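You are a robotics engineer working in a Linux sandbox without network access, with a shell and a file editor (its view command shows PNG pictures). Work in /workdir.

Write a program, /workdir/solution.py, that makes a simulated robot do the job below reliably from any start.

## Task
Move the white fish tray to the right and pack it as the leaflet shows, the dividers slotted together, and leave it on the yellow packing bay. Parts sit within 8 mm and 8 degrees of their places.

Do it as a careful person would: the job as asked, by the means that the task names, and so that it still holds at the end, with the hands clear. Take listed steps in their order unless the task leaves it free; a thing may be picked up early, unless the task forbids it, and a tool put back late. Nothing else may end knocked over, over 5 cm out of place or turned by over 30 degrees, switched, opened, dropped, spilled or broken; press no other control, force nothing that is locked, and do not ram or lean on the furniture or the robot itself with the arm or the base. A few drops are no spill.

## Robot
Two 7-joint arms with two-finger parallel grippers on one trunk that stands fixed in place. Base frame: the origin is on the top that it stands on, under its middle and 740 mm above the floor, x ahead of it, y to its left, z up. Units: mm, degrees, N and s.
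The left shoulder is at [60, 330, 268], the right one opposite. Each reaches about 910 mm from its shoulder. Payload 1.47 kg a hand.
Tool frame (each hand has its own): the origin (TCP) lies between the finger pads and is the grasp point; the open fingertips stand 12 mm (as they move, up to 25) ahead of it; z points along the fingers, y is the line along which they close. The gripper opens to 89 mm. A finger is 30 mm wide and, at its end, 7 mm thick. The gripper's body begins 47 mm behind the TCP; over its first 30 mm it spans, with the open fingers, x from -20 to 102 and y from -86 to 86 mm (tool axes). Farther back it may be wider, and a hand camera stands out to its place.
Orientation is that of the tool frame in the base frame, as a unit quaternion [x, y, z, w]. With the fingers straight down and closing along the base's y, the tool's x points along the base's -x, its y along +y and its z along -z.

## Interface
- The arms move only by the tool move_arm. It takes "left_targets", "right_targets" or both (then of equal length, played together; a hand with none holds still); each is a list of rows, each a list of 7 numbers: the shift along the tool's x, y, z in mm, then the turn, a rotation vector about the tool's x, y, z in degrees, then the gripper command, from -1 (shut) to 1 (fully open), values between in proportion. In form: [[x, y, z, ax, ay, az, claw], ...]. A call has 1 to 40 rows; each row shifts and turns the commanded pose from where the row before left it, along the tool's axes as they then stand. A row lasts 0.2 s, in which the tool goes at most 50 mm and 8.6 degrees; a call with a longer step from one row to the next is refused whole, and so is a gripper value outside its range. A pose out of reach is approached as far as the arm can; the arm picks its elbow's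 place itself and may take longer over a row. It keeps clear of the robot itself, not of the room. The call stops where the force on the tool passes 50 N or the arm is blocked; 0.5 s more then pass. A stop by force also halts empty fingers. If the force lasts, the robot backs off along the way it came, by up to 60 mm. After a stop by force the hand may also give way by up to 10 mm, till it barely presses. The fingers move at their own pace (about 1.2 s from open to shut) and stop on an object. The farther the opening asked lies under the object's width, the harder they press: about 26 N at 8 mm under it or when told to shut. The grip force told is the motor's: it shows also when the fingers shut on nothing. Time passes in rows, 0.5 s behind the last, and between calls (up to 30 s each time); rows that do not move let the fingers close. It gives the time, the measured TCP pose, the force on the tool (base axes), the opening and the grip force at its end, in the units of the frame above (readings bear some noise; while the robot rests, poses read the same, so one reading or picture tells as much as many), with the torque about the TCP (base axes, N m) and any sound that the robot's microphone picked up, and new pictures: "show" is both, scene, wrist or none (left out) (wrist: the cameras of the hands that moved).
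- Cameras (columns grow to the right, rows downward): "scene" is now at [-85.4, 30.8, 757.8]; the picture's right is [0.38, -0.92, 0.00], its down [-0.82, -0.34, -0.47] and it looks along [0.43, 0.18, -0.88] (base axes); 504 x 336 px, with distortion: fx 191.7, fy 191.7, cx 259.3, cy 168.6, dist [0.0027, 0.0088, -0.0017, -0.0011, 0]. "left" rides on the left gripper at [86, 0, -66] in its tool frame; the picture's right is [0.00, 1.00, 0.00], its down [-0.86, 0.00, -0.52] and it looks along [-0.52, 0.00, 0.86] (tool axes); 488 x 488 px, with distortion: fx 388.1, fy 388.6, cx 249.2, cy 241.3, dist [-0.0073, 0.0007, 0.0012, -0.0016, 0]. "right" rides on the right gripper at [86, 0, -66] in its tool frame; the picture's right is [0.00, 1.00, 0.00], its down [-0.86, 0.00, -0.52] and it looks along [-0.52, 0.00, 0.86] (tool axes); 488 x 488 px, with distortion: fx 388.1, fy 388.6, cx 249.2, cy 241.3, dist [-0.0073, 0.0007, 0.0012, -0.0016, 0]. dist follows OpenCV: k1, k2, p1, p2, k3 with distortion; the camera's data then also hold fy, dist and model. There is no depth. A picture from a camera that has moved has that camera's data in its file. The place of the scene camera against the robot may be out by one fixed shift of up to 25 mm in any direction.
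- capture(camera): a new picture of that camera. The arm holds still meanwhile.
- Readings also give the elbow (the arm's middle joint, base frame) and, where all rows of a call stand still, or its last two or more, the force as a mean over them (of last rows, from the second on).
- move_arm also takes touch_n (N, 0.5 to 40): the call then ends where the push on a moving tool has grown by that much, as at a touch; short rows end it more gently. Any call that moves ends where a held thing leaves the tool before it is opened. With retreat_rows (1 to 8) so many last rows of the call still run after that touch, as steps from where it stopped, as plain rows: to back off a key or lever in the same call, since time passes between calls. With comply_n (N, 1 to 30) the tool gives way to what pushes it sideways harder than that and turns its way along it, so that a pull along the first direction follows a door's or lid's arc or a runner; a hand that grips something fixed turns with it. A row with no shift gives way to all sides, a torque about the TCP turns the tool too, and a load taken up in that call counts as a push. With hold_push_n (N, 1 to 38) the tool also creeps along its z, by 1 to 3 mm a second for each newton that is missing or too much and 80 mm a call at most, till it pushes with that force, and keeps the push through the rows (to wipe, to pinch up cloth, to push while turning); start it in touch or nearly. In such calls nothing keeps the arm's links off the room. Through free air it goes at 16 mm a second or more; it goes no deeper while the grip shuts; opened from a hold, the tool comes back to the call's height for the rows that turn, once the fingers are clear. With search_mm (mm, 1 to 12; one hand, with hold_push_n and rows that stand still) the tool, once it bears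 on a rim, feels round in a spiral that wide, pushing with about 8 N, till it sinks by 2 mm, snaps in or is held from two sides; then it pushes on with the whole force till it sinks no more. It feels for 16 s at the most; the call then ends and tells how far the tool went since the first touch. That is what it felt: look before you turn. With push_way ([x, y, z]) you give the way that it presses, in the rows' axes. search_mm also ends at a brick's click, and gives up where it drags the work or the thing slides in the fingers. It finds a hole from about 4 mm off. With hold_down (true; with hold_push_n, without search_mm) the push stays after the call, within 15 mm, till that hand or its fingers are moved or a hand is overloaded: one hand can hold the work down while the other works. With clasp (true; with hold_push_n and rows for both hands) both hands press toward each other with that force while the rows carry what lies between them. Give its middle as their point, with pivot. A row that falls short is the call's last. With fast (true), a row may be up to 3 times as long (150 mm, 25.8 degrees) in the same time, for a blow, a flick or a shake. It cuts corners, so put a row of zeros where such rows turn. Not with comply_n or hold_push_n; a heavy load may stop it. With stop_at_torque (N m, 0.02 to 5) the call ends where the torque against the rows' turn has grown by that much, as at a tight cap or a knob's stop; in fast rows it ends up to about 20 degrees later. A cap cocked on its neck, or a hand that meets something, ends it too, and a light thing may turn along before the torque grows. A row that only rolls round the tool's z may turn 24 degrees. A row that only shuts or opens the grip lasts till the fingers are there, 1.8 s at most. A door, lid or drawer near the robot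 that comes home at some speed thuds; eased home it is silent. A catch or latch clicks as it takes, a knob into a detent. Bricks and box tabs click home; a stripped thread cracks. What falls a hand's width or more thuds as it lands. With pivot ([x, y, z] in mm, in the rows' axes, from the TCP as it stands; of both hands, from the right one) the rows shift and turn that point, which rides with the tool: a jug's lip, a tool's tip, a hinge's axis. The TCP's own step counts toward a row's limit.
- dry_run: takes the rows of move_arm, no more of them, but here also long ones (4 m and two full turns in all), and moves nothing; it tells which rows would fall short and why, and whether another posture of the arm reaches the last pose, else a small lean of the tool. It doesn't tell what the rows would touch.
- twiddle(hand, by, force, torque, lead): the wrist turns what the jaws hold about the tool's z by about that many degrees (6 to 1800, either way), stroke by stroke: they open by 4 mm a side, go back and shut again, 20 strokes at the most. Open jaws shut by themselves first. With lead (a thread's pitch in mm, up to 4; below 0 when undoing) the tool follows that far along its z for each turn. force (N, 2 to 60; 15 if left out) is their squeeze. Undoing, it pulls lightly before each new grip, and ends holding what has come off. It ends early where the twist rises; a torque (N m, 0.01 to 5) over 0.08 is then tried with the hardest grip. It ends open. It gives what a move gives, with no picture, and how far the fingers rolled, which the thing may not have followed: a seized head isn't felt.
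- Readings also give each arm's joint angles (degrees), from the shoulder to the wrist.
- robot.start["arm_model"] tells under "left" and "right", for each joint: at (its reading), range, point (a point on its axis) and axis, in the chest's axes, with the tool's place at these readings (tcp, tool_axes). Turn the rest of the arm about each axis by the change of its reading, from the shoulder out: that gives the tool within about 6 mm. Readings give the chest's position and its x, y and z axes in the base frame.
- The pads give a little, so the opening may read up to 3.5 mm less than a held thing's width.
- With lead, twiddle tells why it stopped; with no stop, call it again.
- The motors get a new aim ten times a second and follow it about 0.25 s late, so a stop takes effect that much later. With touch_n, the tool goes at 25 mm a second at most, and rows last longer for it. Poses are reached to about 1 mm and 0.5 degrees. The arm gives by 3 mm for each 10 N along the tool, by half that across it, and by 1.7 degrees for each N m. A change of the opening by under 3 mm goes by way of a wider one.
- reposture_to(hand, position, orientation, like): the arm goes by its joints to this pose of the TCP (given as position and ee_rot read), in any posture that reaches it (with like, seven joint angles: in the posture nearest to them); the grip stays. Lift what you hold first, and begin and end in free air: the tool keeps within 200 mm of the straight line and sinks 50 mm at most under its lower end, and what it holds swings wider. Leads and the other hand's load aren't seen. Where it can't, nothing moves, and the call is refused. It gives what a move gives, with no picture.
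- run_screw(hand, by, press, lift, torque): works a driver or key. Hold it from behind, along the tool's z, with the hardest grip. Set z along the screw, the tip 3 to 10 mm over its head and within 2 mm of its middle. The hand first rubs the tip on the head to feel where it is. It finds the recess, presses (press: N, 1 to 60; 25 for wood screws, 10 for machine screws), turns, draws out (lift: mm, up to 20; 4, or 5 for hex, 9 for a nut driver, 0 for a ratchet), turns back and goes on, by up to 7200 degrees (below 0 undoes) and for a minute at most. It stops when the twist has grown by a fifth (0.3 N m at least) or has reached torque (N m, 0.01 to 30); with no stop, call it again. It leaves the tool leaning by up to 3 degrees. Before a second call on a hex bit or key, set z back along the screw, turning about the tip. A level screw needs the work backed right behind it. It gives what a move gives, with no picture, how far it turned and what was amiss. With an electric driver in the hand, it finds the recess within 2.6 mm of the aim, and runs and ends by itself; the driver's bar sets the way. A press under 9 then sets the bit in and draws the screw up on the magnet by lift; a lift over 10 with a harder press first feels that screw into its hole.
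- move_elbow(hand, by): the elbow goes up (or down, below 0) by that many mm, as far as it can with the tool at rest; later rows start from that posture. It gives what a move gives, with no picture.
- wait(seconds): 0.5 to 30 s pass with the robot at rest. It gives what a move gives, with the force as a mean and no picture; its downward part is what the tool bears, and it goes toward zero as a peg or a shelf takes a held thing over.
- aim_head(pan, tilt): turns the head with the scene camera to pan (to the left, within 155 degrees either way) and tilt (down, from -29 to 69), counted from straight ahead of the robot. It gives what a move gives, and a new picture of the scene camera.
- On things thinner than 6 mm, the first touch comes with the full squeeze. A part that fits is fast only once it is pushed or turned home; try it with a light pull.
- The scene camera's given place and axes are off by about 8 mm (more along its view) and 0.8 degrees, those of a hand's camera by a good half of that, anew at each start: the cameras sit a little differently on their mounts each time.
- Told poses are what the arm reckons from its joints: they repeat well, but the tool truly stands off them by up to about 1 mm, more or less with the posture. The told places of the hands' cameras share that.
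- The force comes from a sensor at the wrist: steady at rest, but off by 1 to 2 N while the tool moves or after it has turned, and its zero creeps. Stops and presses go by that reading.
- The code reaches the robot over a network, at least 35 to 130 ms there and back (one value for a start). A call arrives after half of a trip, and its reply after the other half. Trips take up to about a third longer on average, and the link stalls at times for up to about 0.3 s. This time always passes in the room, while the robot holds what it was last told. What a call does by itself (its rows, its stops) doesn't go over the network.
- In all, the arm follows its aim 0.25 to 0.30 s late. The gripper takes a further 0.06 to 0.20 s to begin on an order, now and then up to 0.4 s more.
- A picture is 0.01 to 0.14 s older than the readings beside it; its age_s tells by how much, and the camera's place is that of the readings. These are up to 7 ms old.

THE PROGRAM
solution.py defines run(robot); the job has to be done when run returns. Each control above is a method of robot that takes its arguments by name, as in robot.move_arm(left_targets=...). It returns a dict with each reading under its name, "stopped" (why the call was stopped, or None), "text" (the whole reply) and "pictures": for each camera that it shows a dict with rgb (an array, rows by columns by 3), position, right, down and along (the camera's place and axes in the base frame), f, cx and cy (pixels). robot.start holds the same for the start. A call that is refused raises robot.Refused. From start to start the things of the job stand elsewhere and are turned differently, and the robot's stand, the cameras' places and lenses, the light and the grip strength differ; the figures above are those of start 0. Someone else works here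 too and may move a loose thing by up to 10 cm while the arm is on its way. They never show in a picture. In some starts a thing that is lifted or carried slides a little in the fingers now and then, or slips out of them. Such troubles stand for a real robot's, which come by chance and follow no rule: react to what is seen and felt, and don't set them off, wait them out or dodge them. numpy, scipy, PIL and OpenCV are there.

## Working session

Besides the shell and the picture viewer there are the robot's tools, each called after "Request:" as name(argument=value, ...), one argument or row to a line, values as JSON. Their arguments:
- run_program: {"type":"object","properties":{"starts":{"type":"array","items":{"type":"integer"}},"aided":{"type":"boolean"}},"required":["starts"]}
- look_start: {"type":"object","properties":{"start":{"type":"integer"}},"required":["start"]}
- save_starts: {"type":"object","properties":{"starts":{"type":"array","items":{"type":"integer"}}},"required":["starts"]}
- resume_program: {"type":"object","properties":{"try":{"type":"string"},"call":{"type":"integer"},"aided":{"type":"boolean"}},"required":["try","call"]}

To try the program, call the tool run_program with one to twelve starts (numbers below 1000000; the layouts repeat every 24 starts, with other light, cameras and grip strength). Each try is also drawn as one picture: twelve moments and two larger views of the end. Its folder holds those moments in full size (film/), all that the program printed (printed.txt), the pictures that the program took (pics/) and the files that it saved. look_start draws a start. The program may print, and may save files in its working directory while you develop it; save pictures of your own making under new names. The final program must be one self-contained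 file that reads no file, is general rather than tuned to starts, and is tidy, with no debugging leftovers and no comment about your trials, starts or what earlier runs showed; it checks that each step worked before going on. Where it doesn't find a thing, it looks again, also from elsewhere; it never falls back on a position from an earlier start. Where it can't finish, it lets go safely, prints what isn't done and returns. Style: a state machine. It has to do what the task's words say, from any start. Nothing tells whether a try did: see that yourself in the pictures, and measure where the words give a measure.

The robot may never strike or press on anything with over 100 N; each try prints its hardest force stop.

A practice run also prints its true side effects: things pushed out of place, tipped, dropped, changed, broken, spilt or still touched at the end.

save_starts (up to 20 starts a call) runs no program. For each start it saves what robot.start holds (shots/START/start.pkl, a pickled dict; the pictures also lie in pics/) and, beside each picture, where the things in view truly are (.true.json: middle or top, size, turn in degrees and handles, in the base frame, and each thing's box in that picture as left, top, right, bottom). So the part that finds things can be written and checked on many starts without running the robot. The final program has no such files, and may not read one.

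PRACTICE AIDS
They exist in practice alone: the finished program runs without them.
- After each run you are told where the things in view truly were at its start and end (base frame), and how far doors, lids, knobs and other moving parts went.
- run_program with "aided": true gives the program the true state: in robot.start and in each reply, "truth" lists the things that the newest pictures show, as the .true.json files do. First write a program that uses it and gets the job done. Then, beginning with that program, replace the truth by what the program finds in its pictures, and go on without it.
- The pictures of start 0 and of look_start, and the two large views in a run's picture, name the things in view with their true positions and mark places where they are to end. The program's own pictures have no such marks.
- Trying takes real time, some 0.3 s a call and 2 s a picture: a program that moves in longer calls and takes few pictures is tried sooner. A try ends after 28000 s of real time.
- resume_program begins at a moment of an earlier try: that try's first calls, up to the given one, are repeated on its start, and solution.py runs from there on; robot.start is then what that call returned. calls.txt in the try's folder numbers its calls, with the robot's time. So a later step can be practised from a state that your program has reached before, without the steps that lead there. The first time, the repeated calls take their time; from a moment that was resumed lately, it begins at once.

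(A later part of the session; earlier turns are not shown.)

View /tmp/m.png

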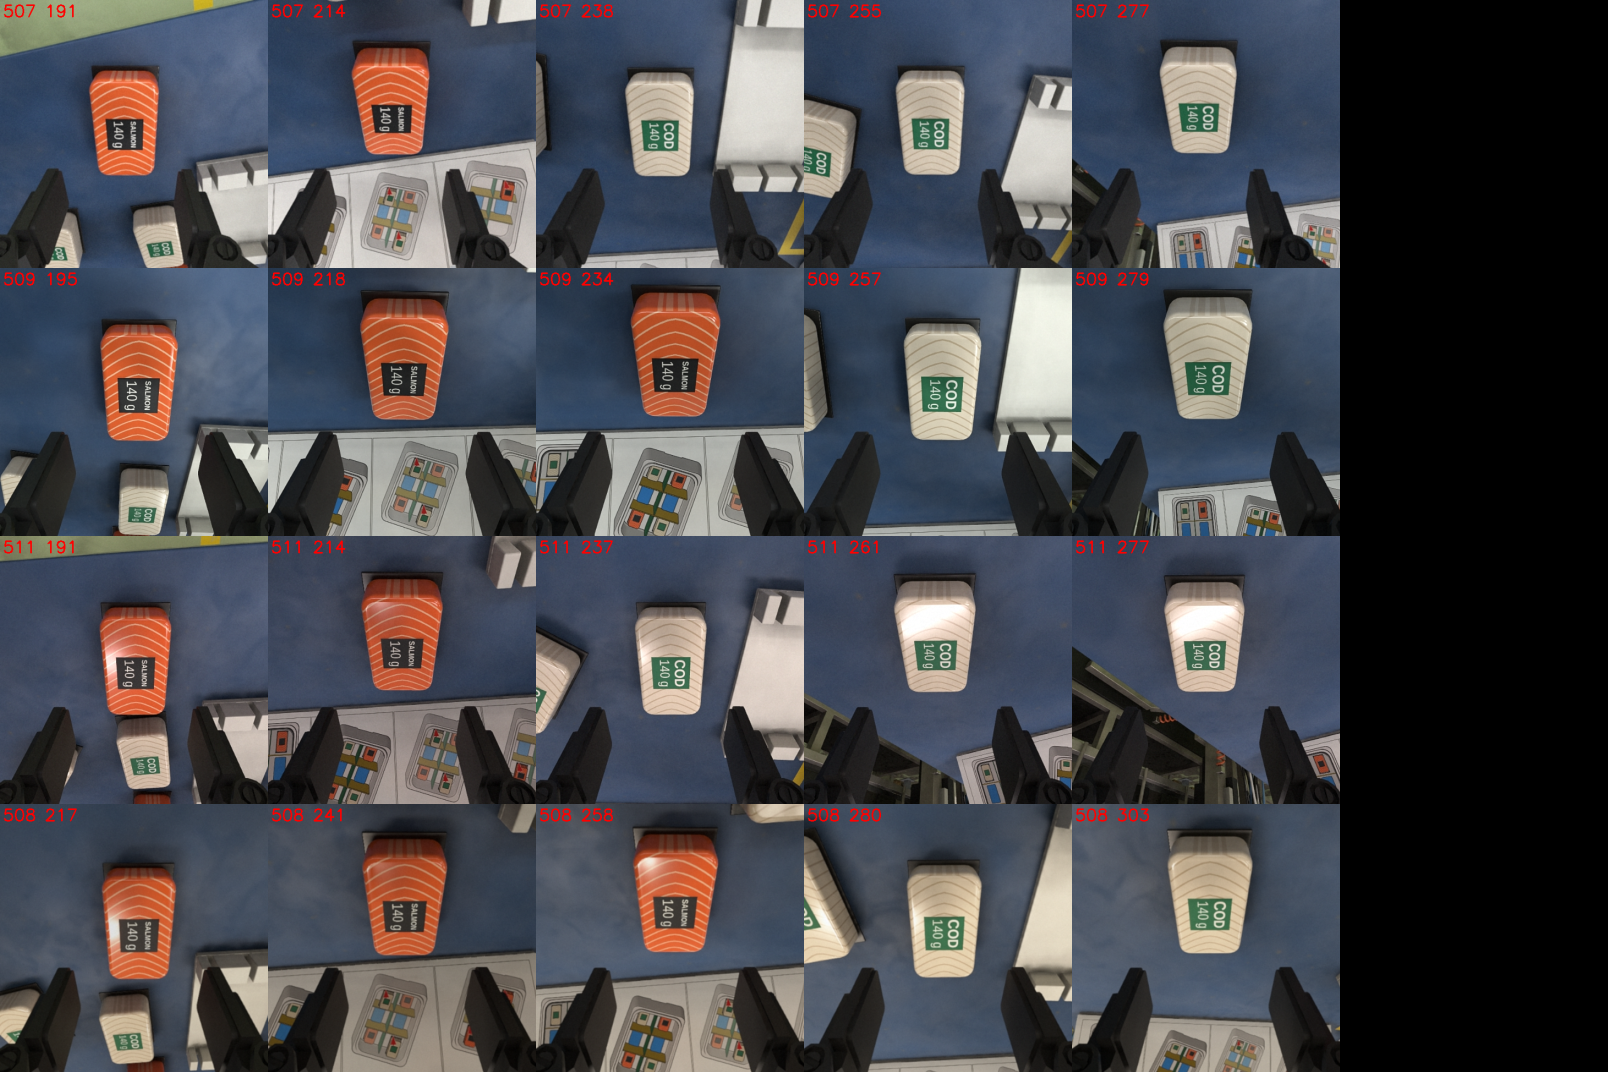

